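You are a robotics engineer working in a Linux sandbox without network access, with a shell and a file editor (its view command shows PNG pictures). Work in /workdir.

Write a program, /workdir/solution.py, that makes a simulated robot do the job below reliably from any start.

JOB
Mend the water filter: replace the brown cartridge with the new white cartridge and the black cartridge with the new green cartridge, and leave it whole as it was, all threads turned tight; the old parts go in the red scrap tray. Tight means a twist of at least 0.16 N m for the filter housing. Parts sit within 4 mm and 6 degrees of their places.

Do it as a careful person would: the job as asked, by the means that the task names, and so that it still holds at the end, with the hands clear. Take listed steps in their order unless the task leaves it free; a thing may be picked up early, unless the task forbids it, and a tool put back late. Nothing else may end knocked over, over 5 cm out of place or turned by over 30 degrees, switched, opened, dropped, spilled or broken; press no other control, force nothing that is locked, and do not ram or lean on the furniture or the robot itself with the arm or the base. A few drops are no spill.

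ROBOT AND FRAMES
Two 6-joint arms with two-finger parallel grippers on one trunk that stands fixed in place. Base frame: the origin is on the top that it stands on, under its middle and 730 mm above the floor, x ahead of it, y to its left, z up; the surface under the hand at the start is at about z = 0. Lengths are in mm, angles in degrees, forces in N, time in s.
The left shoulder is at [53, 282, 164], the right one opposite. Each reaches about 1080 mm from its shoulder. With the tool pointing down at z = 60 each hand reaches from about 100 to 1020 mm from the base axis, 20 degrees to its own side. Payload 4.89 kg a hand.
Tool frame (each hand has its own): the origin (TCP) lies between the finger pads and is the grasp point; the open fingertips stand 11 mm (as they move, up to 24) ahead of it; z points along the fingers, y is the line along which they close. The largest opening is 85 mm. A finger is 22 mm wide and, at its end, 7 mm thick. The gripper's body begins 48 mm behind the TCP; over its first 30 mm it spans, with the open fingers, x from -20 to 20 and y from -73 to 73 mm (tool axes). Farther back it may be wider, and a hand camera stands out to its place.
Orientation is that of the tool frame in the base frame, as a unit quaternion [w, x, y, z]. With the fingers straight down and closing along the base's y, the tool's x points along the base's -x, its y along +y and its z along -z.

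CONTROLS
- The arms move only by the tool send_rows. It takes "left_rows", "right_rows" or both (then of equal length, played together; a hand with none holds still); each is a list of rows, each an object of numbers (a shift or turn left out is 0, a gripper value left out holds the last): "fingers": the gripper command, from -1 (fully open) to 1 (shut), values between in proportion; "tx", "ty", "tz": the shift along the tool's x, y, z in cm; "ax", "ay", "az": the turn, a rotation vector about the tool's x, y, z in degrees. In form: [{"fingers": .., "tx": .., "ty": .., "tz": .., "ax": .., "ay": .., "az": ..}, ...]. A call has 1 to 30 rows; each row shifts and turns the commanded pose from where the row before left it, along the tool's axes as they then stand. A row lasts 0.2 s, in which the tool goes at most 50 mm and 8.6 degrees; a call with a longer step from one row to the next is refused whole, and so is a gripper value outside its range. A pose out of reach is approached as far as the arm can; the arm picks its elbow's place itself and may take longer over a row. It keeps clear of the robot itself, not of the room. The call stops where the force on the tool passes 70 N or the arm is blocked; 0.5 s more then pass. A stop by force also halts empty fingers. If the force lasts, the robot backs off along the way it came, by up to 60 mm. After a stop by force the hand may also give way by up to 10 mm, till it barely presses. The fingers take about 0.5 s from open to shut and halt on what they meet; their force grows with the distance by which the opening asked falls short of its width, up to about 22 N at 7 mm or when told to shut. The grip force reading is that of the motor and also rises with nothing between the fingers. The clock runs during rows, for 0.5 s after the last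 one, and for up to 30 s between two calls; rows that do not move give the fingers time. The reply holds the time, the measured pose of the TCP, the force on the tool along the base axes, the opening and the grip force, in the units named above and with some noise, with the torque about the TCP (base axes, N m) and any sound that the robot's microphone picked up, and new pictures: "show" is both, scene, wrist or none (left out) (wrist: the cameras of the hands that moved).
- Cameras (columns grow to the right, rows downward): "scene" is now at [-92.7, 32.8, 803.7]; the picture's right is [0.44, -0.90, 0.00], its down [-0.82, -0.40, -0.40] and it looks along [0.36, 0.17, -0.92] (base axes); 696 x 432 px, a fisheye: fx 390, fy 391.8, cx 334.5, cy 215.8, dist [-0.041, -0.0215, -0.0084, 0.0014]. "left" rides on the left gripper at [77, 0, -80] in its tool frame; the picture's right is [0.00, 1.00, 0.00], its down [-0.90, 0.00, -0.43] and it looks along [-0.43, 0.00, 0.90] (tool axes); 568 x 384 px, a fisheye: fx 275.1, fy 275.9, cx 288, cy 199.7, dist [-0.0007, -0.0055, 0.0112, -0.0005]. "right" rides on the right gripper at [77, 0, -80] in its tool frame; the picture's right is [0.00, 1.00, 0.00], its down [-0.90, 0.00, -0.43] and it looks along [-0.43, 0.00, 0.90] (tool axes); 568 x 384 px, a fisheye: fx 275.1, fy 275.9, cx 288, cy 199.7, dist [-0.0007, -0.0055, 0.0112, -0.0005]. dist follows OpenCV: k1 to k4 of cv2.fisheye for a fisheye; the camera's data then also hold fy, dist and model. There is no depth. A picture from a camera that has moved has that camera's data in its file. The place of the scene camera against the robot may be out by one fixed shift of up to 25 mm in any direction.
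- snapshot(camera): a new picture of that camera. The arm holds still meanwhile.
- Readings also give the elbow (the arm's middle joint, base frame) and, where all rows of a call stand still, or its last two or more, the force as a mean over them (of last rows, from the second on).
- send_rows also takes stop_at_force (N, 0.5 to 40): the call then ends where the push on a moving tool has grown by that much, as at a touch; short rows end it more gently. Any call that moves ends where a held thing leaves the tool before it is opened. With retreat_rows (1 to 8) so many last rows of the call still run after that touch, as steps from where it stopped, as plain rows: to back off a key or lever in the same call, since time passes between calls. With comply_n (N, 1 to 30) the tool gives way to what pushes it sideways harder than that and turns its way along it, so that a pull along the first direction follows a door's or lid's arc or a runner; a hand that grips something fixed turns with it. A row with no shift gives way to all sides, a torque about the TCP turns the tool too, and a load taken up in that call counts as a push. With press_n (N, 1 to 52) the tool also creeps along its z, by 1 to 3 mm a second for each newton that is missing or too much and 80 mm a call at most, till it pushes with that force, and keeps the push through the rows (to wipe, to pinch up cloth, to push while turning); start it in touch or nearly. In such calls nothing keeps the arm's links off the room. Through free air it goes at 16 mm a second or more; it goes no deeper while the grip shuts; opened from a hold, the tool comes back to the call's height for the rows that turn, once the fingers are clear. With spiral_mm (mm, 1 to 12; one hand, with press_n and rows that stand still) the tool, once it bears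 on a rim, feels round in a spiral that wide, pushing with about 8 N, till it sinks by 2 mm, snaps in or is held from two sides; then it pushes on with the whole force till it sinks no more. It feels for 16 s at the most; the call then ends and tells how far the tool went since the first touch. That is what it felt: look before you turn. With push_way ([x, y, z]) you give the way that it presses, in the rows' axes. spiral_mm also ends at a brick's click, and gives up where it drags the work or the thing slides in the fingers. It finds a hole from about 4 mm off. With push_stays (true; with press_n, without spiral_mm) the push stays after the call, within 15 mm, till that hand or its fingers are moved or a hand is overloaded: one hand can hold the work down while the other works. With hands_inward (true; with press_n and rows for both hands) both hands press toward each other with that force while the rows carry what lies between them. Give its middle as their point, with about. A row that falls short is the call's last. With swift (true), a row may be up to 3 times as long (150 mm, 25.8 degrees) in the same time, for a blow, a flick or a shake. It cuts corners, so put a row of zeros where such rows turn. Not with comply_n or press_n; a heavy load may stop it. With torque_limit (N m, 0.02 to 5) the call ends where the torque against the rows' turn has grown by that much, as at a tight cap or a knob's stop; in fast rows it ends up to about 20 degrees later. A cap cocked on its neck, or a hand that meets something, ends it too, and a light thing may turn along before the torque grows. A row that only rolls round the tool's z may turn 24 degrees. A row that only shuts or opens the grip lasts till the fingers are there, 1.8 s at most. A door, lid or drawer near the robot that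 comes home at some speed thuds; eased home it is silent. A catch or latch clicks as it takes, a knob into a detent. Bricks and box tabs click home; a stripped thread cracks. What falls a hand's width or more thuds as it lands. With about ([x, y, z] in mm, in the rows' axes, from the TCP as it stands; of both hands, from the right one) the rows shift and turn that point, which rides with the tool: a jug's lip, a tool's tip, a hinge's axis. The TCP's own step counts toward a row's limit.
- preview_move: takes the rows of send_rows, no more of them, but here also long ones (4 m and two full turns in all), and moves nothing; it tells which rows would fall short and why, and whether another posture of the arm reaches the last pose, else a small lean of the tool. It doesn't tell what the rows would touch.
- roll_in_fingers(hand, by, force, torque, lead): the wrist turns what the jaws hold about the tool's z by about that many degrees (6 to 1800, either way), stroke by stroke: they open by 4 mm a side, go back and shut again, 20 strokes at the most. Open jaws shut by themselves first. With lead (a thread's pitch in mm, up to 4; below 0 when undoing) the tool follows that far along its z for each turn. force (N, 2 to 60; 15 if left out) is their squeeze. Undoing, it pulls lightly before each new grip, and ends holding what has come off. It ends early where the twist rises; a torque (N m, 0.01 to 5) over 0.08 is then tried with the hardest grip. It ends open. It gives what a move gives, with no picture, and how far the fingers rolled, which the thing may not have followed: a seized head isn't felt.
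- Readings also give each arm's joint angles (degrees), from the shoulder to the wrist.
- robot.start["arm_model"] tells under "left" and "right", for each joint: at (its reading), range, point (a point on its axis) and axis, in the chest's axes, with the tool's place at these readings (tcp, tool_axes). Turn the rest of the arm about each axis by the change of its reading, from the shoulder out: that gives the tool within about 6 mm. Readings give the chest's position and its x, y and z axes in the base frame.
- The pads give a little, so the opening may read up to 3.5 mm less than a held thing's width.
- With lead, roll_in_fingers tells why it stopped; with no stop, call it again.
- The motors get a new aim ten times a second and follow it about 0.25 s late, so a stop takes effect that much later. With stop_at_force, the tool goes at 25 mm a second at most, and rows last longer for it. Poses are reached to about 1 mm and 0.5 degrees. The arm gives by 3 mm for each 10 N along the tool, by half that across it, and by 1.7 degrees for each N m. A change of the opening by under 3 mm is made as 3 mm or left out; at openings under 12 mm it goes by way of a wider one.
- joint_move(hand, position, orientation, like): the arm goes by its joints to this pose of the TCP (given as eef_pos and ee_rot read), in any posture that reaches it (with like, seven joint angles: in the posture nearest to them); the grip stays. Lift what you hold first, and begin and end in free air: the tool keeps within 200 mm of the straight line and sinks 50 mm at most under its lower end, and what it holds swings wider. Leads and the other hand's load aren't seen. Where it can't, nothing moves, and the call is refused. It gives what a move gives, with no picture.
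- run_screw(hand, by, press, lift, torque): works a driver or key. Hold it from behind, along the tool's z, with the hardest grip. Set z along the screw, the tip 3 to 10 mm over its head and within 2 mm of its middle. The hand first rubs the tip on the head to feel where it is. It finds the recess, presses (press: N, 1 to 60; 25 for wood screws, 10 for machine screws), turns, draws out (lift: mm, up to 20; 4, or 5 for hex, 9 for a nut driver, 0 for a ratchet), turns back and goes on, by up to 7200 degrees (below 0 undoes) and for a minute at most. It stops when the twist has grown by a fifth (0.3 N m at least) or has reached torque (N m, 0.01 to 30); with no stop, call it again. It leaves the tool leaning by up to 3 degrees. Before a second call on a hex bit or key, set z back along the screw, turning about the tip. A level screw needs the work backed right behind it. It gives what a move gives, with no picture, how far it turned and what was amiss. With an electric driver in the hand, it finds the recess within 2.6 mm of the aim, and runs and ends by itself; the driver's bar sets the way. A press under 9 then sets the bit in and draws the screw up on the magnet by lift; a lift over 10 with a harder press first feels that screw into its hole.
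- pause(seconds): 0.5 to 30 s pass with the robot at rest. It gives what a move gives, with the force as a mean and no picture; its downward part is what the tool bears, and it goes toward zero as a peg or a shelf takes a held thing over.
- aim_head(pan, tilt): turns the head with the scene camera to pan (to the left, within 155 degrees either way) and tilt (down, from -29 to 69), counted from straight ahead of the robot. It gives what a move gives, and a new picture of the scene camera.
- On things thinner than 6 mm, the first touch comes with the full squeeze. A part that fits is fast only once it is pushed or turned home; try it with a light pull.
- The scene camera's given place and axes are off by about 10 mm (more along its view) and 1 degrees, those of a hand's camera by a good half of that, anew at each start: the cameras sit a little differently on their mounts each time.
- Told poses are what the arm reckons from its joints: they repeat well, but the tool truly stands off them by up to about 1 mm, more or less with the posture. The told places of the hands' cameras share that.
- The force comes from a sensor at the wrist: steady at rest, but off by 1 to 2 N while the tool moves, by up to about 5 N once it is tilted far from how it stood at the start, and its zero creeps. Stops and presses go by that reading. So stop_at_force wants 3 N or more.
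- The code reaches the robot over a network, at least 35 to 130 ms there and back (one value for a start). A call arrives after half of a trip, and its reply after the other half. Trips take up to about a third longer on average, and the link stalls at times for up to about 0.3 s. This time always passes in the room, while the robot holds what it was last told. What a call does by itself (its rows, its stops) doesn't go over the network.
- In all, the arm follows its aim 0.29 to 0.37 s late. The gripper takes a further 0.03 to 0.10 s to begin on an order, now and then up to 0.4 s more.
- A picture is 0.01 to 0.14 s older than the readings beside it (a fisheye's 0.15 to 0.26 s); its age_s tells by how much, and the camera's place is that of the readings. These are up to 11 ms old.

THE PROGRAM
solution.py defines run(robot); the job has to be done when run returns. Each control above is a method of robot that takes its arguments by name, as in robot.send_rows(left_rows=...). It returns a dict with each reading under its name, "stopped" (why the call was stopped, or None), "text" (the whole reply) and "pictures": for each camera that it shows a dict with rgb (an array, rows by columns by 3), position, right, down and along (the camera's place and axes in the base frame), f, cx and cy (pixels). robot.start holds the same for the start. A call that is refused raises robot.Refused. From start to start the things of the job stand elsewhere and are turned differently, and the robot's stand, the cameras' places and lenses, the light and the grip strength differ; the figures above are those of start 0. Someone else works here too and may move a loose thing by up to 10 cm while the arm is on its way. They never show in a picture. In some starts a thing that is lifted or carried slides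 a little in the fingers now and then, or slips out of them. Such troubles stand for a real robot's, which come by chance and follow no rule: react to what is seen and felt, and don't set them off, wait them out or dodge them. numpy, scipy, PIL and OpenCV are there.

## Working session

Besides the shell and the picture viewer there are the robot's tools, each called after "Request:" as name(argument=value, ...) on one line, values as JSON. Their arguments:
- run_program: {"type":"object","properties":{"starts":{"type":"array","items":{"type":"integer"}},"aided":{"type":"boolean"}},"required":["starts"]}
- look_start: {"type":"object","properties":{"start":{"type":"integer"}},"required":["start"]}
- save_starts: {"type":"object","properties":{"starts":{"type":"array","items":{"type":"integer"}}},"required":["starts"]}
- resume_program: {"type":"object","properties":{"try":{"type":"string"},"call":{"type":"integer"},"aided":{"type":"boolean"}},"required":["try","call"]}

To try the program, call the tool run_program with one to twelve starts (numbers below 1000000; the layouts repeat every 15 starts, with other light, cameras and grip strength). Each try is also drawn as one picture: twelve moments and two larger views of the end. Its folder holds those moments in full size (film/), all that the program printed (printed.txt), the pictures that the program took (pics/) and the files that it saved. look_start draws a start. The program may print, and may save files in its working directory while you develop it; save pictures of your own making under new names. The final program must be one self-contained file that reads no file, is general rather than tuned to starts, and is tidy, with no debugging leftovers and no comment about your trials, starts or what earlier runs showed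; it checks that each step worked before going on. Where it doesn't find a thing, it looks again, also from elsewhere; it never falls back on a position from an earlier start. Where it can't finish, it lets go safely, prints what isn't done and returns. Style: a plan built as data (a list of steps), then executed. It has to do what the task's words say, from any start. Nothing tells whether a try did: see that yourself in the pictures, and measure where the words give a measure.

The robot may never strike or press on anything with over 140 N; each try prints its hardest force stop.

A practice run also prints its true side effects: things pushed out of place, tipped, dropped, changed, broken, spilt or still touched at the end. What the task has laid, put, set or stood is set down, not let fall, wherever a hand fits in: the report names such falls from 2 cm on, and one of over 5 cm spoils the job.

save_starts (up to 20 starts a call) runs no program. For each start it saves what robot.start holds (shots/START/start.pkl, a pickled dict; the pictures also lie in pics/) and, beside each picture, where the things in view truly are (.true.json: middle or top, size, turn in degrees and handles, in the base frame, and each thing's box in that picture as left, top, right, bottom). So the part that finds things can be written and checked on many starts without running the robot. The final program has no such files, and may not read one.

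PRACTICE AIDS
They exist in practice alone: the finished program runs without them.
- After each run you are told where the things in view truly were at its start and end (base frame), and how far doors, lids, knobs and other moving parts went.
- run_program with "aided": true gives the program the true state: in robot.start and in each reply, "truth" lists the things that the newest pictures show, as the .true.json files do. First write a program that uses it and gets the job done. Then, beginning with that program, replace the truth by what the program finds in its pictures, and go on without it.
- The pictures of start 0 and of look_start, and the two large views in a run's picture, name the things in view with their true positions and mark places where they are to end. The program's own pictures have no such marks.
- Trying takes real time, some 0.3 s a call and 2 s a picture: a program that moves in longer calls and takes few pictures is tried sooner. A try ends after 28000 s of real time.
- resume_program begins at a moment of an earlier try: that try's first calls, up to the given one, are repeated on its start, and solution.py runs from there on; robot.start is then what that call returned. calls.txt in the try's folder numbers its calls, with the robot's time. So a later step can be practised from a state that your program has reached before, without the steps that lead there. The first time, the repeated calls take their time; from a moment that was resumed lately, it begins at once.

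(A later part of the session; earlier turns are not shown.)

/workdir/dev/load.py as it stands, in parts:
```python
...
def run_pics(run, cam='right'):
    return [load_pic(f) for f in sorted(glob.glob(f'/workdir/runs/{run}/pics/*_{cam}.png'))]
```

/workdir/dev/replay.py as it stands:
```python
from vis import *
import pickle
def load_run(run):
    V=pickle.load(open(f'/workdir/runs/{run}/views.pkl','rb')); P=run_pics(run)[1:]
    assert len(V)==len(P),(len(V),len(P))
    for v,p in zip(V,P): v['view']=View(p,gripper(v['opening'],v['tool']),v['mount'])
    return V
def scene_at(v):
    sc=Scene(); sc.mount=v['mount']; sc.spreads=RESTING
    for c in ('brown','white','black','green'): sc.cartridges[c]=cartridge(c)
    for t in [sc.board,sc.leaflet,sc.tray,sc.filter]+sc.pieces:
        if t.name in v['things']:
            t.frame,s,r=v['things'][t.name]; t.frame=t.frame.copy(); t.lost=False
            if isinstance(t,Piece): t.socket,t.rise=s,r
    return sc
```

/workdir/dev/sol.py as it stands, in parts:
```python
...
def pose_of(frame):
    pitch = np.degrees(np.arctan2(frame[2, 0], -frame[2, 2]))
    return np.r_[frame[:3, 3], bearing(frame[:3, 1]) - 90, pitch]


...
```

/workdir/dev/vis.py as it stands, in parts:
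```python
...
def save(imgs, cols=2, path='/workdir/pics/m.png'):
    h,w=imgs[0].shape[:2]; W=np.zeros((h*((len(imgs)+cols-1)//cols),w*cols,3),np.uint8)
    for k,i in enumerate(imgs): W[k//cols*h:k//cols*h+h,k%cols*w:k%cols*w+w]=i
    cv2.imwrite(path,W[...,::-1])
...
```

Request:
run_program(starts=[85,86,87,90,91], aided=true)

```text
start 85: the program ran to its end; ended at 693 s after 317 calls; force stops 0; side effects: none; picture: runs/030_start85/film.png
truly, at the start (base frame, mm): white cartridge middle [435.0, -245.0, 60.0], turned 93.0 degrees; green cartridge middle [438.0, -183.0, 60.0], turned -15.0 degrees; pink cartridge middle [475.0, 125.0, 96.0], turned 90.0 degrees; filter housing middle [475.0, -55.0, 111.0], turned 90.0 degrees; filter housing middle [475.0, 35.0, 111.0], turned 90.0 degrees; filter housing middle [475.0, 125.0, 111.0], turned 90.0 degrees; brown cartridge middle [475.0, -55.0, 96.0], turned 90.0 degrees; black cartridge middle [475.0, 35.0, 96.0], turned 90.0 degrees; purifier scrap top [475.0, 370.0, 16.0], turned 90.0 degrees; water filter base middle [475.0, 56.0, 75.0], turned 90.0 degrees; red scrap tray middle [475.0, 370.0, 30.0], turned 90.0 degrees; grey board middle [475.0, 55.0, 10.0], turned 90.0 degrees; filter leaflet middle [174.0, -16.0, 133.0], turned 85.0 degrees
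truly, at the end (base frame, mm): white cartridge middle [445.0, -295.0, 60.0], turned 97.0 degrees; green cartridge middle [384.0, -148.0, 30.0], turned 57.0 degrees; pink cartridge middle [475.0, 125.0, 96.0], turned 90.0 degrees; filter housing middle [333.0, -92.0, 48.0], turned 136.0 degrees; filter housing middle [475.0, 35.0, 111.0], turned 90.0 degrees; filter housing middle [475.0, 125.0, 111.0], turned 90.0 degrees; brown cartridge middle [475.0, -55.0, 96.0], turned 90.0 degrees; black cartridge middle [475.0, 35.0, 96.0], turned 90.0 degrees; purifier scrap top [475.0, 370.0, 16.0], turned 90.0 degrees; filter leaflet middle [178.0, -9.0, 133.0], turned 89.0 degrees; water filter base middle [475.0, 56.0, 75.0], turned 90.0 degrees; grey board middle [475.0, 55.0, 10.0], turned 90.0 degrees
Trying again: there was no room to take the housing 1
recovered housing 1 [-88. -22.   0.] 1
Trying again: there was no room to take the white cartridge
Trying again: there was no room to take the white cartridge
Trying again: the hand was stopped on its way
Trying again: the hand was stopped on its way
recovered white cartridge [ 78. 158.   0.] -1
Trying again: there was no room to take the housing 1
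recovered housing 1 [  85. -124.    0.] 1
Trying again: the leaflet is not back in its place
The filter is mended.

start 86: the program ran to its end; ended at 891 s after 392 calls; force stops 0; side effects: none; picture: runs/030_start86/film.png
truly, at the start (base frame, mm): white cartridge middle [608.0, -323.0, 60.0], turned 166.0 degrees; green cartridge middle [462.0, -192.0, 60.0], turned 125.0 degrees; pink cartridge middle [475.0, 125.0, 96.0], turned 90.0 degrees; filter housing middle [475.0, -55.0, 111.0], turned 90.0 degrees; filter housing middle [475.0, 35.0, 111.0], turned 90.0 degrees; filter housing middle [475.0, 125.0, 111.0], turned 90.0 degrees; brown cartridge middle [475.0, -55.0, 96.0], turned 90.0 degrees; black cartridge middle [475.0, 35.0, 96.0], turned 90.0 degrees; purifier scrap top [475.0, 370.0, 16.0], turned 90.0 degrees; red scrap tray middle [475.0, 370.0, 30.0], turned 90.0 degrees; water filter base middle [475.0, 56.0, 75.0], turned 90.0 degrees; grey board middle [475.0, 55.0, 10.0], turned 90.0 degrees
truly, at the end (base frame, mm): white cartridge middle [527.0, -295.0, 60.0], turned 86.0 degrees; green cartridge middle [462.0, -192.0, 60.0], turned 125.0 degrees; pink cartridge middle [475.0, 125.0, 96.0], turned 90.0 degrees; filter housing middle [403.0, -288.0, 75.0], turned 161.0 degrees; filter housing middle [475.0, 35.0, 111.0], turned 90.0 degrees; filter housing middle [475.0, 125.0, 111.0], turned 90.0 degrees; brown cartridge middle [475.0, -55.0, 96.0], turned 90.0 degrees; black cartridge middle [475.0, 35.0, 96.0], turned 90.0 degrees; purifier scrap top [478.0, 387.0, 16.0], turned 85.0 degrees; filter leaflet middle [177.0, -12.0, 133.0], turned 88.0 degrees; water filter base middle [475.0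, 56.0, 75.0], turned 90.0 degrees; grey board middle [475.0, 55.0, 10.0], turned 90.0 degrees
Trying again: there was no room to take the housing 1
Trying again: there was no room to take the housing 1
recovered housing 1 [ 87. -89.   0.] 1
Trying again: there was no room to take the white cartridge
Trying again: the white cartridge does not stand where it was put
Trying again: the white cartridge slipped out of the fingers
recovered white cartridge [77. -9.  0.] 1
Trying again: there was no room to take the housing 1
Trying again: there was no room to take the housing 1
Trying again: there was no room to take the housing 1
Trying again: the housing 1 does not stand where it was put
recovered housing 1 [-83.  38.   0.] -1
The filter is mended.

start 87: the program ran to its end; ended at 736 s after 330 calls; force stops 0; side effects: none; picture: runs/030_start87/film.png
truly, at the start (base frame, mm): white cartridge middle [514.0, -208.0, 60.0], turned 58.0 degrees; green cartridge middle [379.0, 93.0, 60.0], turned -61.0 degrees; pink cartridge middle [475.0, 125.0, 96.0], turned 90.0 degrees; filter housing middle [475.0, -55.0, 111.0], turned 90.0 degrees; filter housing middle [475.0, 35.0, 111.0], turned 90.0 degrees; filter housing middle [475.0, 125.0, 111.0], turned 90.0 degrees; brown cartridge middle [475.0, -55.0, 96.0], turned 90.0 degrees; black cartridge middle [475.0, 35.0, 96.0], turned 90.0 degrees; purifier scrap top [475.0, 370.0, 16.0], turned 90.0 degrees; red scrap tray middle [475.0, 370.0, 30.0], turned 90.0 degrees; water filter base middle [475.0, 56.0, 75.0], turned 90.0 degrees; grey board middle [475.0, 55.0, 10.0], turned 90.0 degrees; filter leaflet middle [184.0, -51.0, 133.0], turned 94.0 degrees
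truly, at the end (base frame, mm): white cartridge middle [555.0, -200.0, 60.0], turned -108.0 degrees; green cartridge middle [379.0, 93.0, 60.0], turned -61.0 degrees; pink cartridge middle [475.0, 125.0, 96.0], turned 90.0 degrees; filter housing middle [555.0, 90.0, 40.0], turned 5.0 degrees; filter housing middle [475.0, 35.0, 111.0], turned 90.0 degrees; filter housing middle [475.0, 125.0, 111.0], turned 90.0 degrees; brown cartridge middle [475.0, -55.0, 96.0], turned 90.0 degrees; black cartridge middle [475.0, 35.0, 96.0], turned 90.0 degrees; purifier scrap top [474.0, 386.0, 16.0], turned 95.0 degrees; water filter base middle [475.0, 56.0, 75.0], turned 90.0 degrees; filter leaflet middle [185.0, -48.0, 133.0], turned 91.0 degrees; grey board middle [475.0, 55.0, 10.0], turned 90.0 degrees
Trying again: there was no room to take the housing 1
Trying again: there was no room to take the housing 1
Trying again: there was no room to take the housing 1
Trying again: there was no room to take the housing 1
recovered housing 1 [ 83. 145.   0.] -1
Trying again: there was no room to take the white cartridge
Trying again: the white cartridge does not stand where it was put
recovered white cartridge [ 76. 157.   0.] -1
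Trying again: there was no room to take the housing 1
Could not stage: there is no room to take the housing 1 and set it down.
Not done: stage.

start 90: the program ran to its end; ended at 904 s after 369 calls; force stops 0; side effects: purifier housing0 on the floor; picture: runs/030_start90/film.png
truly, at the start (base frame, mm): white cartridge middle [592.0, -331.0, 60.0], turned -174.0 degrees; green cartridge middle [461.0, -173.0, 60.0], turned -120.0 degrees; pink cartridge middle [475.0, 125.0, 96.0], turned 90.0 degrees; filter housing middle [475.0, -55.0, 111.0], turned 90.0 degrees; filter housing middle [475.0, 35.0, 111.0], turned 90.0 degrees; filter housing middle [475.0, 125.0, 111.0], turned 90.0 degrees; brown cartridge middle [475.0, -55.0, 96.0], turned 90.0 degrees; black cartridge middle [475.0, 35.0, 96.0], turned 90.0 degrees; purifier scrap top [475.0, 370.0, 16.0], turned 90.0 degrees; water filter base middle [475.0, 56.0, 75.0], turned 90.0 degrees; grey board middle [475.0, 55.0, 10.0], turned 90.0 degrees; red scrap tray middle [475.0, 370.0, 30.0], turned 90.0 degrees
truly, at the end (base frame, mm): white cartridge middle [551.0, -248.0, 60.0], turned -56.0 degrees; green cartridge middle [461.0, -173.0, 60.0], turned -120.0 degrees; pink cartridge middle [475.0, 125.0, 96.0], turned 90.0 degrees; filter housing middle [1910.0, -133.0, -701.0], turned 162.0 degrees; filter housing middle [475.0, 35.0, 111.0], turned 90.0 degrees; filter housing middle [475.0, 125.0, 111.0], turned 90.0 degrees; brown cartridge middle [475.0, -55.0, 96.0], turned 90.0 degrees; black cartridge middle [475.0, 35.0, 96.0], turned 90.0 degrees; purifier scrap top [479.0, 393.0, 16.0], turned 84.0 degrees; water filter base middle [475.0, 56.0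, 75.0], turned 90.0 degrees; grey board middle [475.0, 55.0, 10.0], turned 90.0 degrees
Trying again: there was no room to take the housing 1
Trying again: there was no room to take the housing 1
Trying again: there was no room to take the housing 1
Trying again: the housing 1 does not stand where it was put
recovered housing 1 [-82.  47.   0.] -1
Trying again: there was no room to take the white cartridge
Trying again: the white cartridge slipped out of the fingers
recovered white cartridge [-78.  51.   0.] -1
Could not stage: not to be seen: housing 1.
Not done: stage.

start 91: the program ran to its end; ended at 821 s after 362 calls; force stops 0; side effects: none; picture: runs/030_start91/film.png
truly, at the start (base frame, mm): white cartridge middle [510.0, -181.0, 60.0], turned -112.0 degrees; green cartridge middle [445.0, -237.0, 60.0], turned 92.0 degrees; pink cartridge middle [475.0, 125.0, 96.0], turned 90.0 degrees; filter housing middle [475.0, -55.0, 111.0], turned 90.0 degrees; filter housing middle [475.0, 35.0, 111.0], turned 90.0 degrees; filter housing middle [475.0, 125.0, 111.0], turned 90.0 degrees; brown cartridge middle [475.0, -55.0, 96.0], turned 90.0 degrees; black cartridge middle [475.0, 35.0, 96.0], turned 90.0 degrees; purifier scrap top [475.0, 370.0, 16.0], turned 90.0 degrees; red scrap tray middle [475.0, 370.0, 30.0], turned 90.0 degrees; water filter base middle [475.0, 56.0, 75.0], turned 90.0 degrees; grey board middle [475.0, 55.0, 10.0], turned 90.0 degrees
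truly, at the end (base frame, mm): white cartridge middle [377.0, 220.0, 30.0], turned -7.0 degrees; green cartridge middle [391.0, -203.0, 30.0], turned 58.0 degrees; pink cartridge middle [475.0, 125.0, 96.0], turned 90.0 degrees; filter housing middle [396.0, -15.0, 41.0], turned 4.0 degrees; filter housing middle [475.0, 35.0, 111.0], turned 90.0 degrees; filter housing middle [475.0, 125.0, 111.0], turned 90.0 degrees; brown cartridge middle [475.0, -55.0, 96.0], turned 90.0 degrees; black cartridge middle [475.0, 35.0, 96.0], turned 90.0 degrees; purifier scrap top [474.0, 381.0, 16.0], turned 93.0 degrees; filter leaflet middle [180.0, -84.0, 133.0], turned 86.0 degrees; water filter base middle [475.0, 56.0, 75.0], turned 90.0 degrees; grey board middle [475.0, 55.0, 10.0], turned 90.0 degrees
Trying again: there was no room to take the housing 1
Trying again: there was no room to take the housing 1
recovered housing 1 [-86. -67.   0.] 1
Trying again: there was no room to take the white cartridge
Trying again: the white cartridge is not where it was
Trying again: the white cartridge is not where it was
Trying again: the white cartridge is not where it was
Trying again: the white cartridge is not where it was
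Trying again: the white cartridge is not where it was
Trying again: the white cartridge is not where it was
recovered white cartridge [-77. -73.   0.] 1
Trying again: there was no room to take the housing 1
Trying again: there was no room to take the housing 1
recovered housing 1 [ 87. 154.   0.] -1
Trying again: the leaflet is not back in its place
The filter is mended.
```

```bash
cd /workdir; cat > dev/brief.sh <<'E'
#!/bin/sh
# key lines of a log
grep -E "####|@@|!!|WORK_FREE|SLIDE_LEAF|best_grasp|GRIP|LOWER|confirm|touch|heard|stopped|=====" "$1" | grep -v "@@ False" | sed 's/^ *//; s/{[^}]*}//; s/array//g; s/  */ /g' | cut -c1-${2:-150}
E
chmod +x dev/brief.sh; dev/brief.sh runs/030_start91/log.txt | sed -n '/#### stage white/,$p' | head -120
```

```text
######## stage white cartridge [-76.7 -73.1 0. ] 1
best_grasp white cartridge Goal -> ([ 507.8 -181.6 91. 90. 0. ], 38) cpu 0.1
confirm white cartridge True n109 s0.82 [ 509.3 -181.1 59.5] d [1.5 0.4 0. ] err [-0.7 -0.1 -0.5] tilt 0 lean 0.0 rise -36.0
confirm white cartridge True n120 s0.73 [ 509.7 -180.4 59.5] d [0.4 0.7 0. ] err [-0.3 0.6 -0.5] tilt 0 lean 0.0 rise -36.0
GRIP white cartridge 38
LOWER [399.1 -38.7 91.4 15. -0. ] 25.0 ()
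> t337.2 12 [399.2 -38.4 91.5 14.8 0. ] F [-0.4 -1.4 0.2] T 0.000 w 38.1 stopped in row 8 : touch 
confirm white cartridge True n78 s0.75 [398.4 -37.8 59.5] d [-0.6 0.5 0. ] err [-0.6 0.2 -0.5] tilt 0 lean 0.0 rise -36.0
@@ (([401.1, 27.9, 31.1]), 90, 91) truth [([402.0, 28.0, 30.0], 90)]
best_grasp white cartridge Goal -> (None, 38) cpu 0.1
WORK_FREE white cartridge
@@ (([399.7, 249. , 32.1]), 92, 89) truth [([400.0, 249.0, 30.0], 90)]
best_grasp white cartridge Goal -> ([400.1 266. 40.6 -91.3 -15. ], 38) cpu 2.5
confirm white cartridge True n107 s0.83 [400.5 251.5 32.8] d [0.8 2.5 0.7] err [0.5 2.5 2.8] tilt 90 lean 89.9 rise -15.2
confirm white cartridge True n75 s0.85 [400.3 235.1 32.1] d [ -0.2 -16.4 -0.7] err [ 0.3 -13.9 2.1] tilt 90 lean 91.4 rise -14.7
!! approach Setback the white cartridge is not where it was
best_grasp white cartridge Goal -> ([400.4 269.1 40.3 -90.1 -15. ], 38) cpu 1.8
confirm white cartridge True n104 s0.84 [400.1 251.3 32.9] d [0. 0.9 0.2] err [0.1 2.3 2.9] tilt 90 lean 89.5 rise -15.5
!! approach Setback the white cartridge is not where it was
best_grasp white cartridge Goal -> ([400.2 268.2 42.1 -90.3 -15. ], 38) cpu 1.5
confirm white cartridge True n95 s0.90 [400.5 250.6 32.6] d [ 0.4 -0.6 -0.3] err [0.5 1.6 2.6] tilt 90 lean 89.3 rise -16.0
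confirm white cartridge True n78 s0.82 [400.4 236.7 31.8] d [ -0.1 -13.9 -0.8] err [ 0.4 -12.3 1.8] tilt 90 lean 90.7 rise -15.7
!! approach Setback the white cartridge is not where it was
best_grasp white cartridge Goal -> ([400.4 270.7 40.4 -90.1 -15. ], 38) cpu 3.4
confirm white cartridge True n99 s0.85 [400.5 251.8 32.9] d [0. 1.1 0.1] err [0.5 2.8 2.9] tilt 90 lean 90.0 rise -15.1
!! approach Setback the white cartridge is not where it was
best_grasp white cartridge Goal -> ([400.5 268.8 41.9 -90.2 -15. ], 38) cpu 1.4
confirm white cartridge True n95 s0.88 [400.4 251.1 32.6] d [-0.1 -0.7 -0.3] err [0.4 2.1 2.6] tilt 90 lean 89.4 rise -15.9
confirm white cartridge True n79 s0.82 [400.4 235.8 31.9] d [ 0.1 -15.2 -0.7] err [ 0.4 -13.2 1.9] tilt 90 lean 91.4 rise -14.9
!! approach Setback the white cartridge is not where it was
best_grasp white cartridge Goal -> ([400.4 269.8 40.1 -90. -15. ], 38) cpu 3.2
confirm white cartridge True n97 s0.90 [400.4 251. 32.6] d [0. 0.7 0. ] err [0.4 2. 2.6] tilt 90 lean 89.7 rise -15.7
!! approach Setback the white cartridge is not where it was
best_grasp white cartridge Goal -> ([400.4 268. 41.7 -90.2 -15. ], 38) cpu 1.4
confirm white cartridge True n117 s0.74 [400.4 251.5 32.7] d [0.1 0.4 0.2] err [0.4 2.5 2.7] tilt 90 lean 89.8 rise -15.4
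confirm white cartridge True n71 s0.89 [400.6 248.4 31.8] d [ 0.1 -3.1 -0.9] err [ 0.6 -0.6 1.8] tilt 90 lean 90.1 rise -16.1
GRIP white cartridge 38
LOWER [363.6 163.7 76.6 120. 75.1] 25.0 ()
> t545.2 12 [ 363.3 164.5 76.7 -240.2 75.1] F [ 1.6 -1.1 0.7] T -0.210 w 37.5 stopped in row 7 : touch 
confirm white cartridge True n70 s0.81 [368.1 155.8 59.5] d [-0.1 -0.1 0. ] err [-0.9 0.8 -0.5] tilt 0 lean 0.0 rise -36.0
best_grasp housing 1 Goal -> ([ 373.3 -183.8 144.5 120. 0. ], 43.0) cpu 0.0
######## stage housing 1 [ 86.6 154.4 0. ] -1
best_grasp housing 1 Goal -> ([ 373.3 -183.8 144.5 120. 0. ], 43.0) cpu 0.0
confirm housing 1 True n106 s0.79 [ 373.8 -184.6 75. ] d [ 0.6 -0.9 0. ] err [-1.2 -0.6 0. ] tilt 0 lean 0.0 rise -36.0
confirm housing 1 True n109 s0.86 [ 373.7 -184.6 75. ] d [-0.1 0.1 0. ] err [-1.3 -0.6 0. ] tilt 0 lean 0.0 rise -36.0
GRIP housing 1 43.0
LOWER [563.8 188.3 145.4 150. 0.2] 25.0 ()
> t587.5 12 [ 564.5 188.3 145.2 -210.2 0.1] F [ 0.4 -0.8 0.4] T -0.010 w 42.8 stopped in row 8 : touch 
confirm housing 1 True n100 s0.90 [564.2 187.1 75. ] d [ 0.5 -1. 0. ] err [-0.8 -0.9 0. ] tilt 0 lean 0.0 rise -36.0
@@ (([564.2, 99.5, 41.4]), 88, -91) truth [([565.0, 98.0, 41.0], 90)]
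best_grasp housing 1 Goal -> (None, 58) cpu 0.1
WORK_FREE housing 1
@@ (([570.9, 244.2, 42.1]), 90, -92) truth [([570.0, 245.0, 40.0], 90)]
best_grasp housing 1 Goal -> (None, 58) cpu 0.1
WORK_FREE housing 1
SLIDE_LEAFLET 120.0
@@ (([569.8, 244.2, 42.8]), 89, -92) truth [([570.0, 245.0, 40.0], 90)]
SLIDE_LEAFLET 40
best_grasp housing 1 Goal -> ([569.8 244.2 42.8 87.9 -15. ], 58) cpu 2.4
confirm housing 1 True n136 s0.84 [569. 245.1 41.6] d [-0.8 0.9 -1.2] err [-1. 0.1 1.6] tilt 90 lean 89.7 rise -6.7
confirm housing 1 True n88 s0.71 [569.6 245.9 40.2] d [ 0.6 0.8 -1.4] err [-0.4 0.9 0.2] tilt 90 lean 88.9 rise -9.1
GRIP housing 1 58
LOWER [ 540.3 -287.7 75.1 60. 73.6] 25.0 ()
> t759.8 12 [ 540.6 -287.7 74.4 60.3 73.7] F [5.1 0.9 2.4] T -0.560 w 54.9 stopped in row 8 : touch 
confirm housing 1 True n56 s0.70 [ 541.7 -285. 75. ] d [-0. -0. 0.] err [-0.3 2. 0. ] tilt 0 lean 0.0 rise -36.0
SLIDE_LEAFLET -155.8
> t798.9 1 [379.4 -0.4 430.2 -0.1 25.1] F [2. 1.3 0.2] T 0.080 w 76.4 ['heard: thud']
SLIDE_LEAFLET 25.1
```

View /workdir/runs/030_start91/film.png

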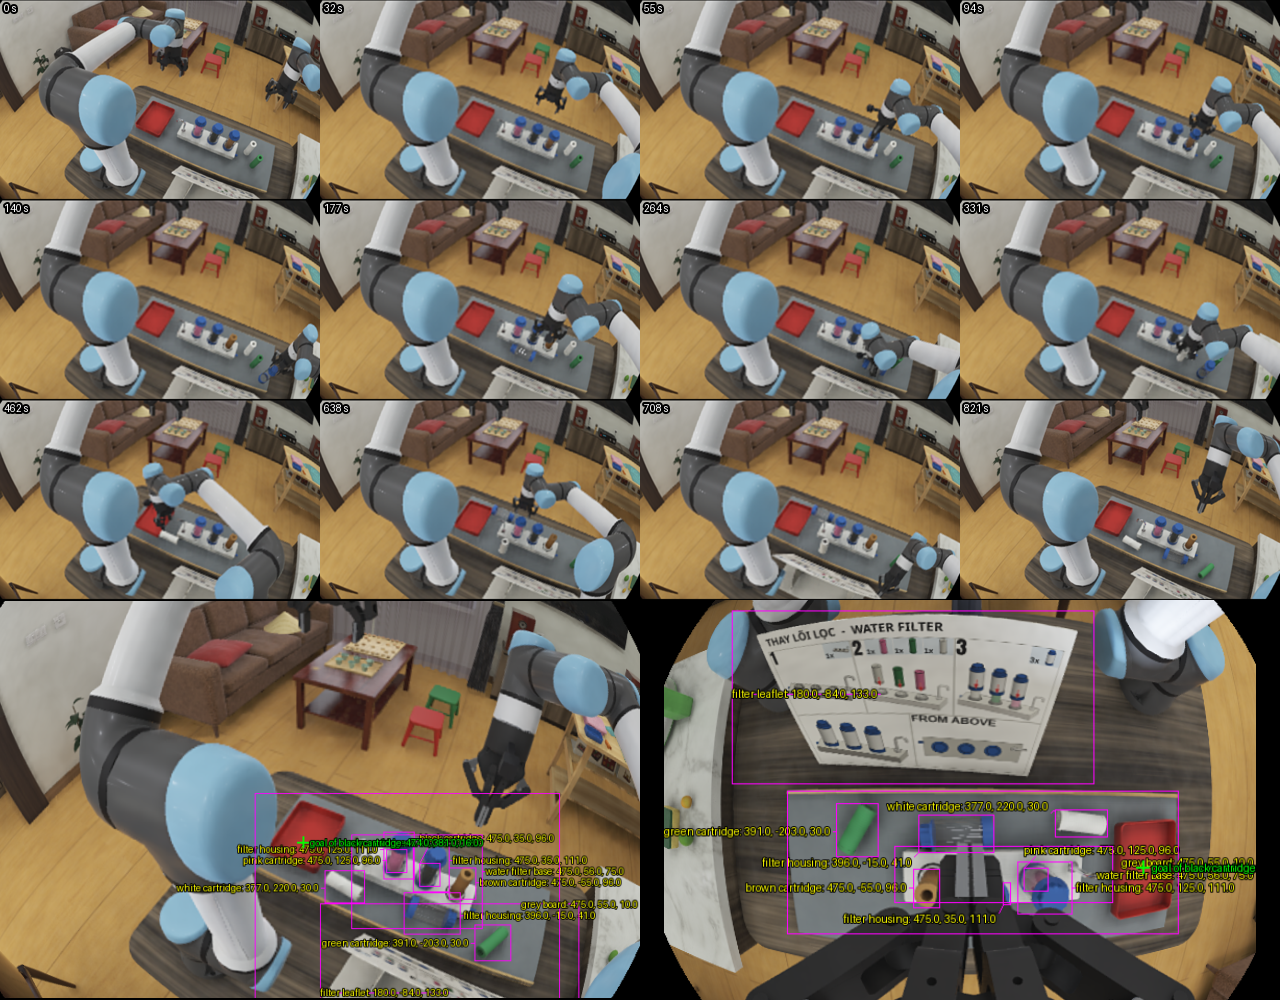

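```bash
cd /workdir; for s in 86 90; do echo "=== $s"; dev/brief.sh runs/030_start$s/log.txt 135 | sed -n '/#### stage/,$p' | grep -v -E "^confirm.*tilt 0 |stopped in row [6-9] : touch|^GRIP" | head -62; done
```

```text
=== 86
######## stage housing 1 [ 86.8 -89.1 0. ] 1
best_grasp housing 1 Goal -> ([ 401.5 -286.3 144.5 150. 0. ], 43.0) cpu 0.0
LOWER [561.4 -55.3 144.8 150. -0.4] 25.0 ()
@@ (([560.9, 35.1, 42.1]), 94, 89) truth [([561.0, 35.0, 41.0], 90)]
best_grasp housing 1 Goal -> (None, 58) cpu 0.1
WORK_FREE housing 1
SLIDE_LEAFLET 120.0
@@ (([560.1, 32. , 43.2]), 88, 92) truth [([561.0, 35.0, 41.0], 90)]
best_grasp housing 1 Goal -> (None, 58) cpu 0.1
WORK_FREE housing 1
@@ (([ 563.6, -131.1, 42.6]), 90, 87) truth [([564.0, -131.0, 40.0], 90)]
best_grasp housing 1 Goal -> ([ 562.9 -148.1 42.5 -92.6 -15. ], 58) cpu 8.9
confirm housing 1 True n132 s0.75 [ 564.3 -131.6 42.1] d [ 0.6 -0.5 -0.5] err [ 0.3 -0.6 2.1] tilt 90 lean 89.3 rise -6.7
confirm housing 1 True n101 s0.70 [ 563.9 -132.2 40.3] d [-0.3 -0.6 -1.8] err [-0.1 -1.2 0.3] tilt 90 lean 88.7 rise -9.1
LOWER [ 571. -186.5 57.5 -15. 73.7] 25.0 ()
@@ (([ 570.9, -185.9, 75. ]), 0, 0) truth [([571.0, -186.0, 75.0], 0)]
best_grasp white cartridge Goal -> ([ 604.6 -325.1 91. -105. -15. ], 38) cpu 0.2
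######## stage white cartridge [77.1 -9.5 0. ] 1
best_grasp white cartridge Goal -> ([ 604.6 -325.1 91. -105. -15. ], 38) cpu 0.1
LOWER [552.2 24.5 91.6 150. -14.8] 25.0 ()
@@ (([557.5, 89.1, 34.9]), 93, 83) truth [([559.0, 90.0, 30.0], 90)]
best_grasp white cartridge Goal -> (None, 38) cpu 0.1
WORK_FREE white cartridge
@@ (([578.9, 228.7, 31.8]), 92, 84) truth [([578.0, 230.0, 30.0], 90)]
best_grasp white cartridge Goal -> ([578.9 228.7 40.8 83.6 0. ], 38) cpu 24.3
confirm white cartridge True n131 s0.93 [577.2 230. 31.9] d [-1.7 1.3 0. ] err [-0.8 -0. 1.9] tilt 90 lean 92.4 rise -14.2
confirm white cartridge True n111 s0.86 [577.4 230.4 31.8] d [ 0.2 0.4 -0. ] err [-0.6 0.4 1.8] tilt 90 lean 90.8 rise -15.6
LOWER [ 525. -297.4 40.2 90. -0.8] 25.0 ()
> t472.9 12 [ 525.1 -297. 42. -269.8 -1.1] F [-1.1 0.1 0.2] T 0.000 w 38.0 stopped in row 5 : touch 
confirm white cartridge True n131 s0.91 [ 524.6 -297.4 32. ] d [-0.5 -0.1 -0.8] err [-1.4 0.6 2. ] tilt 90 lean 92.7 rise -13.7
best_grasp white cartridge Goal -> ([ 524.6 -297.4 47. 89.4 30. ], 38) cpu 58.8
confirm white cartridge True n112 s0.83 [ 525.1 -296.4 33.9] d [0.5 0.9 1.9] err [-0.9 1.6 3.9] tilt 90 lean 91.7 rise -12.7
confirm white cartridge True n84 s0.90 [ 525. -296.1 31.9] d [-0.1 0.3 -2. ] err [-1. 1.9 1.9] tilt 90 lean 90.1 rise -16.0
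> t533.7 13 [ 525.2 -296.1 95.4 89.2 28.6] F [-0.6 -1.4 -0.1] T 0.000 w 0.0 stopped in row 1 : the held thing left the tool 
!! travel Setback the white cartridge slipped out of the fingers
!! set_down Setback the white cartridge slipped out of the fingers
@@ (([ 522.8, -308.2, 33.2]), 93, 91) truth [([523.0, -308.0, 30.0], 90)]
best_grasp white cartridge Goal -> ([ 523. -325.1 43.2 -89.3 -15. ], 38) cpu 40.8
confirm white cartridge True n133 s0.91 [ 523.5 -307.9 32.1] d [ 0.7 0.3 -1.2] err [0.5 0.1 2.1] tilt 90 lean 87.7 rise -17.8
confirm white cartridge True n136 s0.89 [ 523.7 -308.3 31.6] d [ 0.2 -0.5 -0.4] err [ 0.7 -0.3 1.6] tilt 90 lean 89.1 rise -17.1
LOWER [ 527.6 -307.6 42.9 -75. 73.9] 25.0 ()
> t608.6 8 [ 529. -304.4 66.7 -75.3 73.5] F [ 4.3 -0.1 -2.8] T 0.610 w 38.0 stopped in row 8 : the arm was blocked ['the right wrist le
best_grasp housing 1 Goal -> ([ 570.9 -185.9 144.5 -75. 0. ], 43.0) cpu 0.0
######## stage housing 1 [-82.6 38.1 0. ] -1
best_grasp housing 1 Goal -> ([ 570.9 -185.9 144.5 -75. 0. ], 43.0) cpu 0.0
LOWER [392.6 73.3 144.9 -15. -0.2] 25.0 ()
@@ (([392.4, -14.7, 43.8]), 95, -89) truth [([393.0, -16.0, 41.0], 90)]
best_grasp housing 1 Goal -> (None, 58) cpu 0.1
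WORK_FREE housing 1
@@ (([392.1, 14.3, 42.4]), 90, -90) truth [([392.0, 13.0, 40.0], 90)]
best_grasp housing 1 Goal -> (None, 58) cpu 0.1
WORK_FREE housing 1
> t713.0 30 [386.2 88.7 61.6 -0.1 -14.9] F [-1.6 0.4 -1.4] T -0.010 w 0.0 stopped in row 14 : touch ['hardest press of base, trunk or a
@@ (([395. , 187.5, 42.7]), 90, -92) truth [([395.0, 187.0, 40.0], 90)]
best_grasp housing 1 Goal -> (None, 58) cpu 0.1
WORK_FREE housing 1
@@ (([402.2, 253.9, 39.4]), 95, -86) truth [([397.0, 254.0, 40.0], 90)]
best_grasp housing 1 Goal -> ([400.9 270.8 41. 94.3 0. ], 58) cpu 8.2
confirm housing 1 True n129 s0.81 [396.7 253.8 43. ] d [-5.5 -0.1 3.7] err [-0.3 -0.2 3. ] tilt 90 lean 88.6 rise -6.5
confirm housing 1 True n82 s0.69 [396.4 254.7 43.6] d [-0.2 0.9 0.5] err [-0.6 0.7 3.6] tilt 90 lean 90.5 rise -3.9
LOWER [ 397.8 -270.4 43.5 105. 0.3] 25.0 ()
> t793.8 12 [ 397.8 -270.4 46.8 -254.9 0.2] F [ 0.4 -0.6 -0.1] T 0.020 w 55.2 stopped in row 5 : touch ['hardest press of base, trunk o
=== 90
######## stage housing 1 [-82. 47. 0.] -1
best_grasp housing 1 Goal -> ([ 428.4 -286.5 144.5 150. 0. ], 43.0) cpu 0.0
LOWER [395.5 82.5 145. 165. 0.1] 25.0 ()
@@ (([387.1, -5.3, 44. ]), 95, -93) truth [([389.0, -7.0, 41.0], 90)]
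best_grasp housing 1 Goal -> (None, 58) cpu 0.1
WORK_FREE housing 1
> t183.0 30 [381.1 -29.5 62.6 -2.5 -14.9] F [-0.1 0.7 0.5] T -0.020 w 0.0 stopped in row 19 : touch 
@@ (([392.6, 69.7, 42.7]), 90, -95) truth [([392.0, 68.0, 40.0], 90)]
best_grasp housing 1 Goal -> (None, 58) cpu 0.1
WORK_FREE housing 1
> t203.9 30 [392.3 129.8 60.8 -4.9 -14.9] F [-0.6 0.6 0.3] T -0.010 w 0.0 stopped in row 10 : touch 
@@ (([388.2, 36.9, 42.2]), 92, -91) truth [([391.0, 34.0, 40.0], 90)]
best_grasp housing 1 Goal -> (None, 58) cpu 0.1
WORK_FREE housing 1
@@ (([396.6, 261. , 43.5]), 90, -95) truth [([396.0, 262.0, 40.0], 90)]
best_grasp housing 1 Goal -> ([398.1 277.9 43.4 84.8 15. ], 58) cpu 8.2
confirm housing 1 True n122 s0.83 [394.3 262.6 43. ] d [-2.3 1.7 -0.6] err [-1.7 0.6 3. ] tilt 90 lean 88.1 rise -7.1
confirm housing 1 True n62 s0.69 [394.3 263.4 41.1] d [ 0. 0.7 -1.9] err [-1.7 1.4 1.1] tilt 90 lean 89.1 rise -7.9
LOWER [ 400.1 -268.8 41.8 90. 13.9] 25.0 ()
confirm housing 1 True n105 s0.79 [ 400.2 -286.7 43.3] d [ 0.1 -1. 2.2] err [-1.8 1.3 2.3] tilt 90 lean 88.6 rise -6.3
best_grasp housing 1 Goal -> ([ 400.2 -320.7 44.1 89.9 0. ], 58) cpu 1.3
confirm housing 1 True n115 s0.79 [ 401.1 -287.3 42. ] d [ 0.9 -0.6 -1.3] err [-0.9 0.7 1. ] tilt 90 lean 89.6 rise -6.4
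confirm housing 1 True n87 s0.78 [ 400.6 -286.3 40.2] d [-0.5 1. -1.8] err [-1.4 1.7 -0.8] tilt 90 lean 88.9 rise -9.0
LOWER [ 399.7 -287.9 108.9 -45. 89.2] 25.0 ()
best_grasp white cartridge Goal -> ([ 586.8 -332.6 91. -45. -15. ], 38) cpu 0.1
######## stage white cartridge [-78.4 50.9 0. ] -1
best_grasp white cartridge Goal -> ([ 586.8 -332.6 91. -45. -15. ], 38) cpu 0.1
LOWER [396.1 85. 90.9 -15. -14.6] 25.0 ()
@@ (([395. , 20.9, 33.6]), 87, 89) truth [([395.0, 19.0, 30.0], 90)]
best_grasp white cartridge Goal -> (None, 38) cpu 0.1
WORK_FREE white cartridge
@@ (([ 390.6, -120.2, 32.1]), 87, 90) truth [([393.0, -122.0, 30.0], 90)]
best_grasp white cartridge Goal -> ([ 390.7 -137.1 40.3 -89.9 -15. ], 38) cpu 2.7
confirm white cartridge True n134 s0.94 [ 394.2 -122. 31.8] d [-0. -0. -0.] err [1.2 0. 1.8] tilt 90 lean 88.2 rise -17.7
confirm white cartridge True n142 s0.63 [ 394. -125.3 31.3] d [-0.2 -3.3 -0.5] err [ 1. -3.3 1.3] tilt 90 lean 88.3 rise -18.1
> t500.8 10 [ 556.1 -251.2 151.7 -15. 74.1] F [-0.5 -5.2 1.1] T -0.600 w 0.0 stopped in row 2 : the held thing left the tool 
!! travel Setback the white cartridge slipped out of the fingers
!! set_down Setback the white cartridge slipped out of the fingers
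@@ (([ 615.9, -253.1, 33.9]), 92, 0) truth [([621.0, -249.0, 30.0], 90)]
best_grasp white cartridge Goal -> ([ 649.9 -253. 41.7 0.1 30. ], 38) cpu 3.5
confirm white cartridge True n124 s0.95 [ 621.2 -248.3 30.5] d [0. 0. 0.] err [0.2 0.7 0.5] tilt 90 lean 89.7 rise -17.7
confirm white cartridge True n127 s0.84 [ 621. -247.9 30.8] d [-0.2 0.5 0.3] err [-0. 1.1 0.8] tilt 90 lean 89.6 rise -17.5
LOWER [ 552.7 -256.1 94. 105. -60. ] 25.0 ()
confirm white cartridge True n85 s0.83 [ 549.5 -251.4 59.5] d [-0.5 -2.9 0. ] err [-1.5 -3.4 -0.5] tilt 180 lean 0.0 rise -36.0
best_grasp housing 1 Goal -> ([ 402.6 -289. 144.5 105. 0. ], 43.0) cpu 0.0
######## stage housing 1 [83.6 32.5 0. ] -1
best_grasp housing 1 Goal -> ([ 402.6 -289. 144.5 105. 0. ], 43.0) cpu 0.0
LOWER [557.4 63.1 145.3 165. -0. ] 25.0 ()
> t663.6 1 [559.1 34. 235.5 0.5 0.1] F [ 0. -0.1 0.1] T 0.000 w 60.8 ['heard: thud']
!! find Unfinished not to be seen: housing 1
!! bring Unfinished not to be seen: housing 1
```

```bash
cd /workdir; grep -h -o "\['.*" runs/030_start*/log.txt | cut -c1-330 | sort | uniq -c | sort -rn | head -12; echo; grep -B22 -A8 "the arm was blocked" runs/030_start86/log.txt | cut -c1-165 | sed 's/^ *//' | tail -26; echo; grep -B14 -A1 "t500.8" runs/030_start90/log.txt | cut -c1-165 | sed 's/^ *//'; echo; grep -B8 -A1 "t533.7" runs/030_start86/log.txt | cut -c1-165 | sed 's/^ *//'
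```

```text
    116 ['hardest press of base, trunk or arm so far: 70 N', 'stops so far: 1']
    100 ['hardest press of base, trunk or arm so far: 100 N', 'stops so far: 2']
     17 ['hardest press of base, trunk or arm so far: 77 N', 'stops so far: 2']
      3 ['hardest press of base, trunk or arm so far: 100 N', 'stops so far: 1']
      2 ['heard: thud']
      1 ['the right wrist leant on something, up to 82 N', 'hardest press of base, trunk or arm so far: 70 N', 'stops so far: 1']
      1 ['the right wrist leant on something, up to 8 N', 'hardest press of base, trunk or arm so far: 100 N', 'stops so far: 2']
      1 ['the right wrist leant on something, up to 78 N', 'hardest press of base, trunk or arm so far: 77 N', 'stops so far: 2']
      1 ['the right wrist leant on something, up to 7 N', 'hardest press of base, trunk or arm so far: 100 N', 'stops so far: 2']
      1 ['the right wrist leant on something, up to 32 N', 'hardest press of base, trunk or arm so far: 100 N', 'stops so far: 2']
      1 ['the right wrist leant on something, up to 101 N', 'hardest press of base, trunk or arm so far: 100 N', 'stops so far: 1']
      1 ['heard: thud', 'hardest press of base, trunk or arm so far: 100 N', 'stops so far: 2']

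> t825.8 2 {'show': 'wrist'} [ 409.4 -321.1   68.7 -256.4    0.2] F [ 0.  -0.4 -1.1] T -0.020 w 55.6  ['hardest press of base, trunk or arm so far: 70 N', 'stops
track_held housing 1 None n70 s0.84 (still n68 s0.38) [ 401.8 -287.7   67.7] d [0. 0. 0.] err [-0.2  1.3 -0.3] tilt 90 lean 88.8 rise -9.7
SET_DOWN housing 1 Goal
TRAVEL [ 402.6 -286.7  137.2  -75.    89. ]
> t827.9 3  [ 409.3 -321.1  128.3 -256.4    0.1] F [-0.1  0.2 -2.3] T -0.010 w 55.6  ['hardest press of base, trunk or arm so far: 70 N', 'stops so far: 1']
> t829.5 4  [ 335.6 -316.5  130.1   77.2   13.5] F [ 0.3 -0.5 -1.3] T -0.020 w 55.6  ['hardest press of base, trunk or arm so far: 70 N', 'stops so far: 1']
> t833.8 18  [ 337.  -292.9  134.7  -39.6   71.4] F [ 5.9 -1.3 -1.6] T 0.420 w 55.6  ['hardest press of base, trunk or arm so far: 70 N', 'stops so far: 1']
> t835.7 6  [ 402.9 -286.9  136.   -75.3   88.9] F [ 5.6  0.1 -4. ] T 0.850 w 55.6  ['hardest press of base, trunk or arm so far: 70 N', 'stops so far: 1']
> t836.6 1 {'stop_at_force': 4.0} [ 403.  -286.9  136.   -75.2   88.8] F [ 5.4 -0.1 -3.8] T 0.810 w 55.6  ['hardest press of base, trunk or arm so far: 70 N', 
> t837.7 2 {'show': 'wrist'} [ 403.  -286.9  136.   -75.2   88.8] F [ 5.5 -0.2 -3.7] T 0.820 w 55.6  ['hardest press of base, trunk or arm so far: 70 N', 'stops 
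track_held housing 1 None n70 s0.76 (still n68 s0.26) [ 402.5 -286.8  101.8] d [0. 0. 0.] err [-0.5  0.2 -1.2] tilt 2 lean 0.4 rise -9.7
track leaflet True n103 s0.62 [180.1 102.    0. ] d [-6.1 17.2  0. ] err [-4.9 18. ] yaw 90.0 yaw -1.5
> t838.8 1  [ 403.  -286.9  136.   -75.2   88.8] F [ 5.3 -0.2 -3.5] T 0.790 w 55.6  ['hardest press of base, trunk or arm so far: 70 N', 'stops so far: 1']
> t839.7 1  [ 403.  -286.   136.9  -75.1   88.8] F [ 5.6 -0.1 -3.3] T 0.840 w 55.6  ['hardest press of base, trunk or arm so far: 70 N', 'stops so far: 1']
> t840.6 1  [ 403.  -286.   136.9  -75.1   88.8] F [ 5.8  0.  -3.3] T 0.880 w 55.6  ['hardest press of base, trunk or arm so far: 70 N', 'stops so far: 1']
> t841.5 1  [ 402.4 -286.8  137.4  -75.2   88.8] F [ 5.7  0.1 -3. ] T 0.840 w 55.6  ['hardest press of base, trunk or arm so far: 70 N', 'stops so far: 1']
LOWER [ 402.6 -286.7  109.2  -75.    89. ] 25.0 ()
> t844.7 8 {'stop_at_force': 4.0} [ 402.3 -285.7  130.9  -75.2   88.4] F [ 5.7  0.3 -4.3] T 0.860 w 55.6 stopped in row 8 : the arm was blocked (hand on someth
RELEASE
> t845.8 1  [ 402.2 -285.7  130.9  -75.3   88.5] F [ 5.9  0.4 -3.5] T 0.880 w 75.6  ['hardest press of base, trunk or arm so far: 77 N', 'stops so far: 2']
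> t847.5 5  [ 402.1 -285.5  186.   -75.3   88.4] F [ 5.2 -0.1 -2.9] T 0.780 w 75.6  ['hardest press of base, trunk or arm so far: 77 N', 'stops so far: 2']
> t848.6 2 {'show': 'wrist'} [ 402.1 -285.6  185.9  -75.3   88.5] F [ 5.3  0.  -3.1] T 0.800 w 75.6  ['hardest press of base, trunk or arm so far: 77 N', 'stops so
track scrap tray False n24 s0.79 [476.3 369.8  12. ] d [0. 0. 0.]  yaw -0.4
search View scrap tray -> False cpu 0.2
FIND housing 1
> t850.2 2 {'show': 'wrist'} [ 402.1 -285.6  185.9  -75.3   88.5] F [ 5.3 -0.3 -2.9] T 0.780 w 75.6  ['hardest press of base, trunk or arm so far: 77 N', 'stops 

confirm white cartridge True n134 s0.94 [ 394.2 -122.    31.8] d [-0. -0. -0.] err [1.2 0.  1.8] tilt 90 lean 88.2 rise -17.7
> t485.1 10 {'stop_at_force': 4.0} [ 394.9 -139.7   38.9  -89.5  -15. ] F [ 0.4 -0.1  0.4] T -0.020 w 58.3  
> t486.2 picture [ 395.  -139.6   39.   -89.5  -15. ]
confirm white cartridge True n142 s0.63 [ 394.  -125.3   31.3] d [-0.2 -3.3 -0.5] err [ 1.  -3.3  1.3] tilt 90 lean 88.3 rise -18.1
GRIP white cartridge 38
> t489.5 1  [ 394.  -141.8   38.9  -89.5  -15. ] F [-0.5 -0.7  0.2] T 0.030 w 37.5  
LIFT white cartridge
> t491.0 4  [ 393.7 -141.8   67.   -89.5  -15. ] F [ 0.3  0.1 -1.1] T -0.030 w 37.5  
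> t492.1 picture [ 393.7 -141.8   66.8  -89.5  -15. ]
track_held white cartridge None n128 s0.08 (still n113 s0.16) [ 395.  -122.1   59.8] d [1.4 3.2 0.6] err [ 1.  -0.1  1.8] tilt 90 lean 89.2 rise -18.1
SET_DOWN white cartridge Goal
TRAVEL [ 556.9 -251.1   67.9  -15.    74.2]
> t495.8 6  [ 395.  -142.1  167.8  -89.9  -15. ] F [ 0.3  0.  -1.2] T -0.040 w 37.5  
> t499.6 16  [ 556.5 -251.5  168.6  -15.1   74.1] F [ 0.1 -5.3  0.9] T -0.640 w 37.5  
> t500.8 10 {'stop_at_force': 4.0} [ 556.1 -251.2  151.7  -15.    74.1] F [-0.5 -5.2  1.1] T -0.600 w 0.0 stopped in row 2 : the held thing left the tool 
> t501.9 2  [ 556.2 -251.2  151.9  -15.1   74. ] F [ 0.  -5.   1.2] T -0.570 w 0.0  

GRIP white cartridge 38
> t527.9 1  [ 525.2 -295.9   46.7   89.8   29.7] F [-0.9 -1.6  0.3] T 0.040 w 38.0  
LIFT white cartridge
> t529.4 4  [ 525.  -295.8   74.6   89.8   29.7] F [-0.6 -1.3 -1.3] T 0.000 w 38.0  
> t530.5 picture [ 525.  -295.8   74.5   89.8   29.7]
track_held white cartridge None n87 s0.52 (still n57 s0.81) [ 524.8 -296.    59.7] d [0. 0. 0.] err [-0.2  2.   1.7] tilt 90 lean 90.1 rise -16.0
SET_DOWN white cartridge Goal
TRAVEL [ 525.5 -312.5   87.7   90.   -60.4]
> t533.7 13  [ 525.2 -296.1   95.4   89.2   28.6] F [-0.6 -1.4 -0.1] T 0.000 w 0.0 stopped in row 1 : the held thing left the tool 
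!! travel Setback the white cartridge slipped out of the fingers
```

```bash
cd /workdir; grep -h -B4 "leant on" runs/030_start85/log.txt | sed 's/^ *//; s/\[.hardest.*//' | cut -c1-210; ls runs/030_start86/pics | head -5; python3 - <<'E'
import sys; sys.path.insert(0,'/workdir/dev')
from replay import *
V=load_run('030_start86')
for i,v in enumerate(V[:8]): print(i,round(v['t']),pose_of(v['tool']).round())
# views that look towards the right end
c=[(i,round(v['t']),pose_of(v['tool']).round().tolist()) for i,v in enumerate(V) if v['tool'][1,3]<-250 and v['tool'][2,3]>150]
print(c[:12])
E
```

```text
TRAVEL [ 449.4 -303.3  120.9  -75.    90. ]
> t453.8 7  [569.9 264.7 207.1 -92.6   0.1] F [-0.1  0.1 -0.8] T -0.050 w 37.5  
> t460.6 30  [ 447.4 -302.7  207.2  -75.2    0. ] F [ 0.2  0.4 -0.1] T -0.030 w 37.5  
> t464.1 13  [ 449.9 -304.   207.3  -75.1   90. ] F [ 2.4 -1.1 -2.5] T 0.240 w 37.5  
> t469.2 9 {'stop_at_force': 4.0} [ 449.1 -303.1  139.9  -75.2   90. ] F [ 2.5 -1.6 -2.9] T 0.240 w 37.5 stopped in row 9 : the arm was blocked (hand on something outside) ['the right wrist leant on something, 
--
> t473.0 2 {'show': 'wrist'} [ 449.1 -303.1  167.7  -75.1   90. ] F [ 2.1 -1.7 -3.6] T 0.160 w 37.5  
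track_held white cartridge None n48 s0.23 (still n47 s0.54) [ 447.1 -295.6  134.2] d [0. 0. 0.] err [ 1.1 -2.6  0.2] tilt 180 lean 1.9 rise -16.4
SET_DOWN white cartridge Goal
TRAVEL [ 420.7 -303.8  120.9  -90.    90. ]
> t476.0 3  [ 426.5 -303.4  130.1  -87.5   90.3] F [ 2.2 -1.6 -3. ] T 0.250 w 37.5 stopped in row 3 : the arm was blocked ['the right wrist leant on something, up to 32 N', 'hardest press of base, trunk or arm 
> t477.1 2  [ 426.4 -303.4  130.1  -87.5   90.3] F [ 2.4 -1.4 -3. ] T 0.280 w 37.5  ['the right wrist leant on something, up to 8 N', 'hardest press of base, trunk or arm so far: 100 N', 'stops so far: 2']
--
!! set_down Setback the hand was stopped on its way
BACK_OFF
FIND
LIFT white cartridge
> t478.7 4  [ 426.1 -303.4  157.7  -87.5   90.3] F [ 2.4 -1.7 -3.4] T 0.270 w 37.5  ['the right wrist leant on something, up to 7 N', 'hardest press of base, trunk or arm so far: 100 N', 'stops so far: 2']
000_left.json
000_left.png
000_right.json
000_right.png
000_scene.json
0 6 [380.   0. 430.   0.  25.]
1 10 [430. -60. 430.   0.   5.]
2 16 [474. 108. 240. -90.  -0.]
3 21 [405.  38. 240.   0.   0.]
4 26 [475. -32. 240.  90.  -0.]
5 31 [ 544.   31.  239. -185.   -0.]
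6 46 [ 474.  -54.  236. -110.   -0.]
7 53 [ 475.  -56.  180. -110.   -0.]
[(11, 107, [403.0, -285.0, 173.0, -210.0, -0.0]), (12, 118, [402.0, -286.0, 199.0, -210.0, -0.0]), (13, 122, [402.0, -287.0, 199.0, -210.0, -0.0]), (15, 134, [401.0, -286.0, 173.0, -210.0, -0.0]), (44, 539, [525.0, -296.0, 151.0, 89.0, 28.0]), (68, 849, [402.0, -286.0, 186.0, -75.0, 89.0]), (69, 850, [402.0, -286.0, 186.0, -75.0, 89.0])]
```

```bash
cd /workdir; python3 - <<'E'
import sys; sys.path.insert(0,'/workdir/dev')
from replay import *
from PIL import Image
P=run_pics('030_start86')[1:]
ims=[P[i]['rgb'] for i in (0,1,44,15)]
Image.fromarray(np.vstack([np.hstack(ims[:2]),np.hstack(ims[2:])]).astype('uint8')).save('/workdir/pics/counter.png')
E
```

```text
(no output)
```

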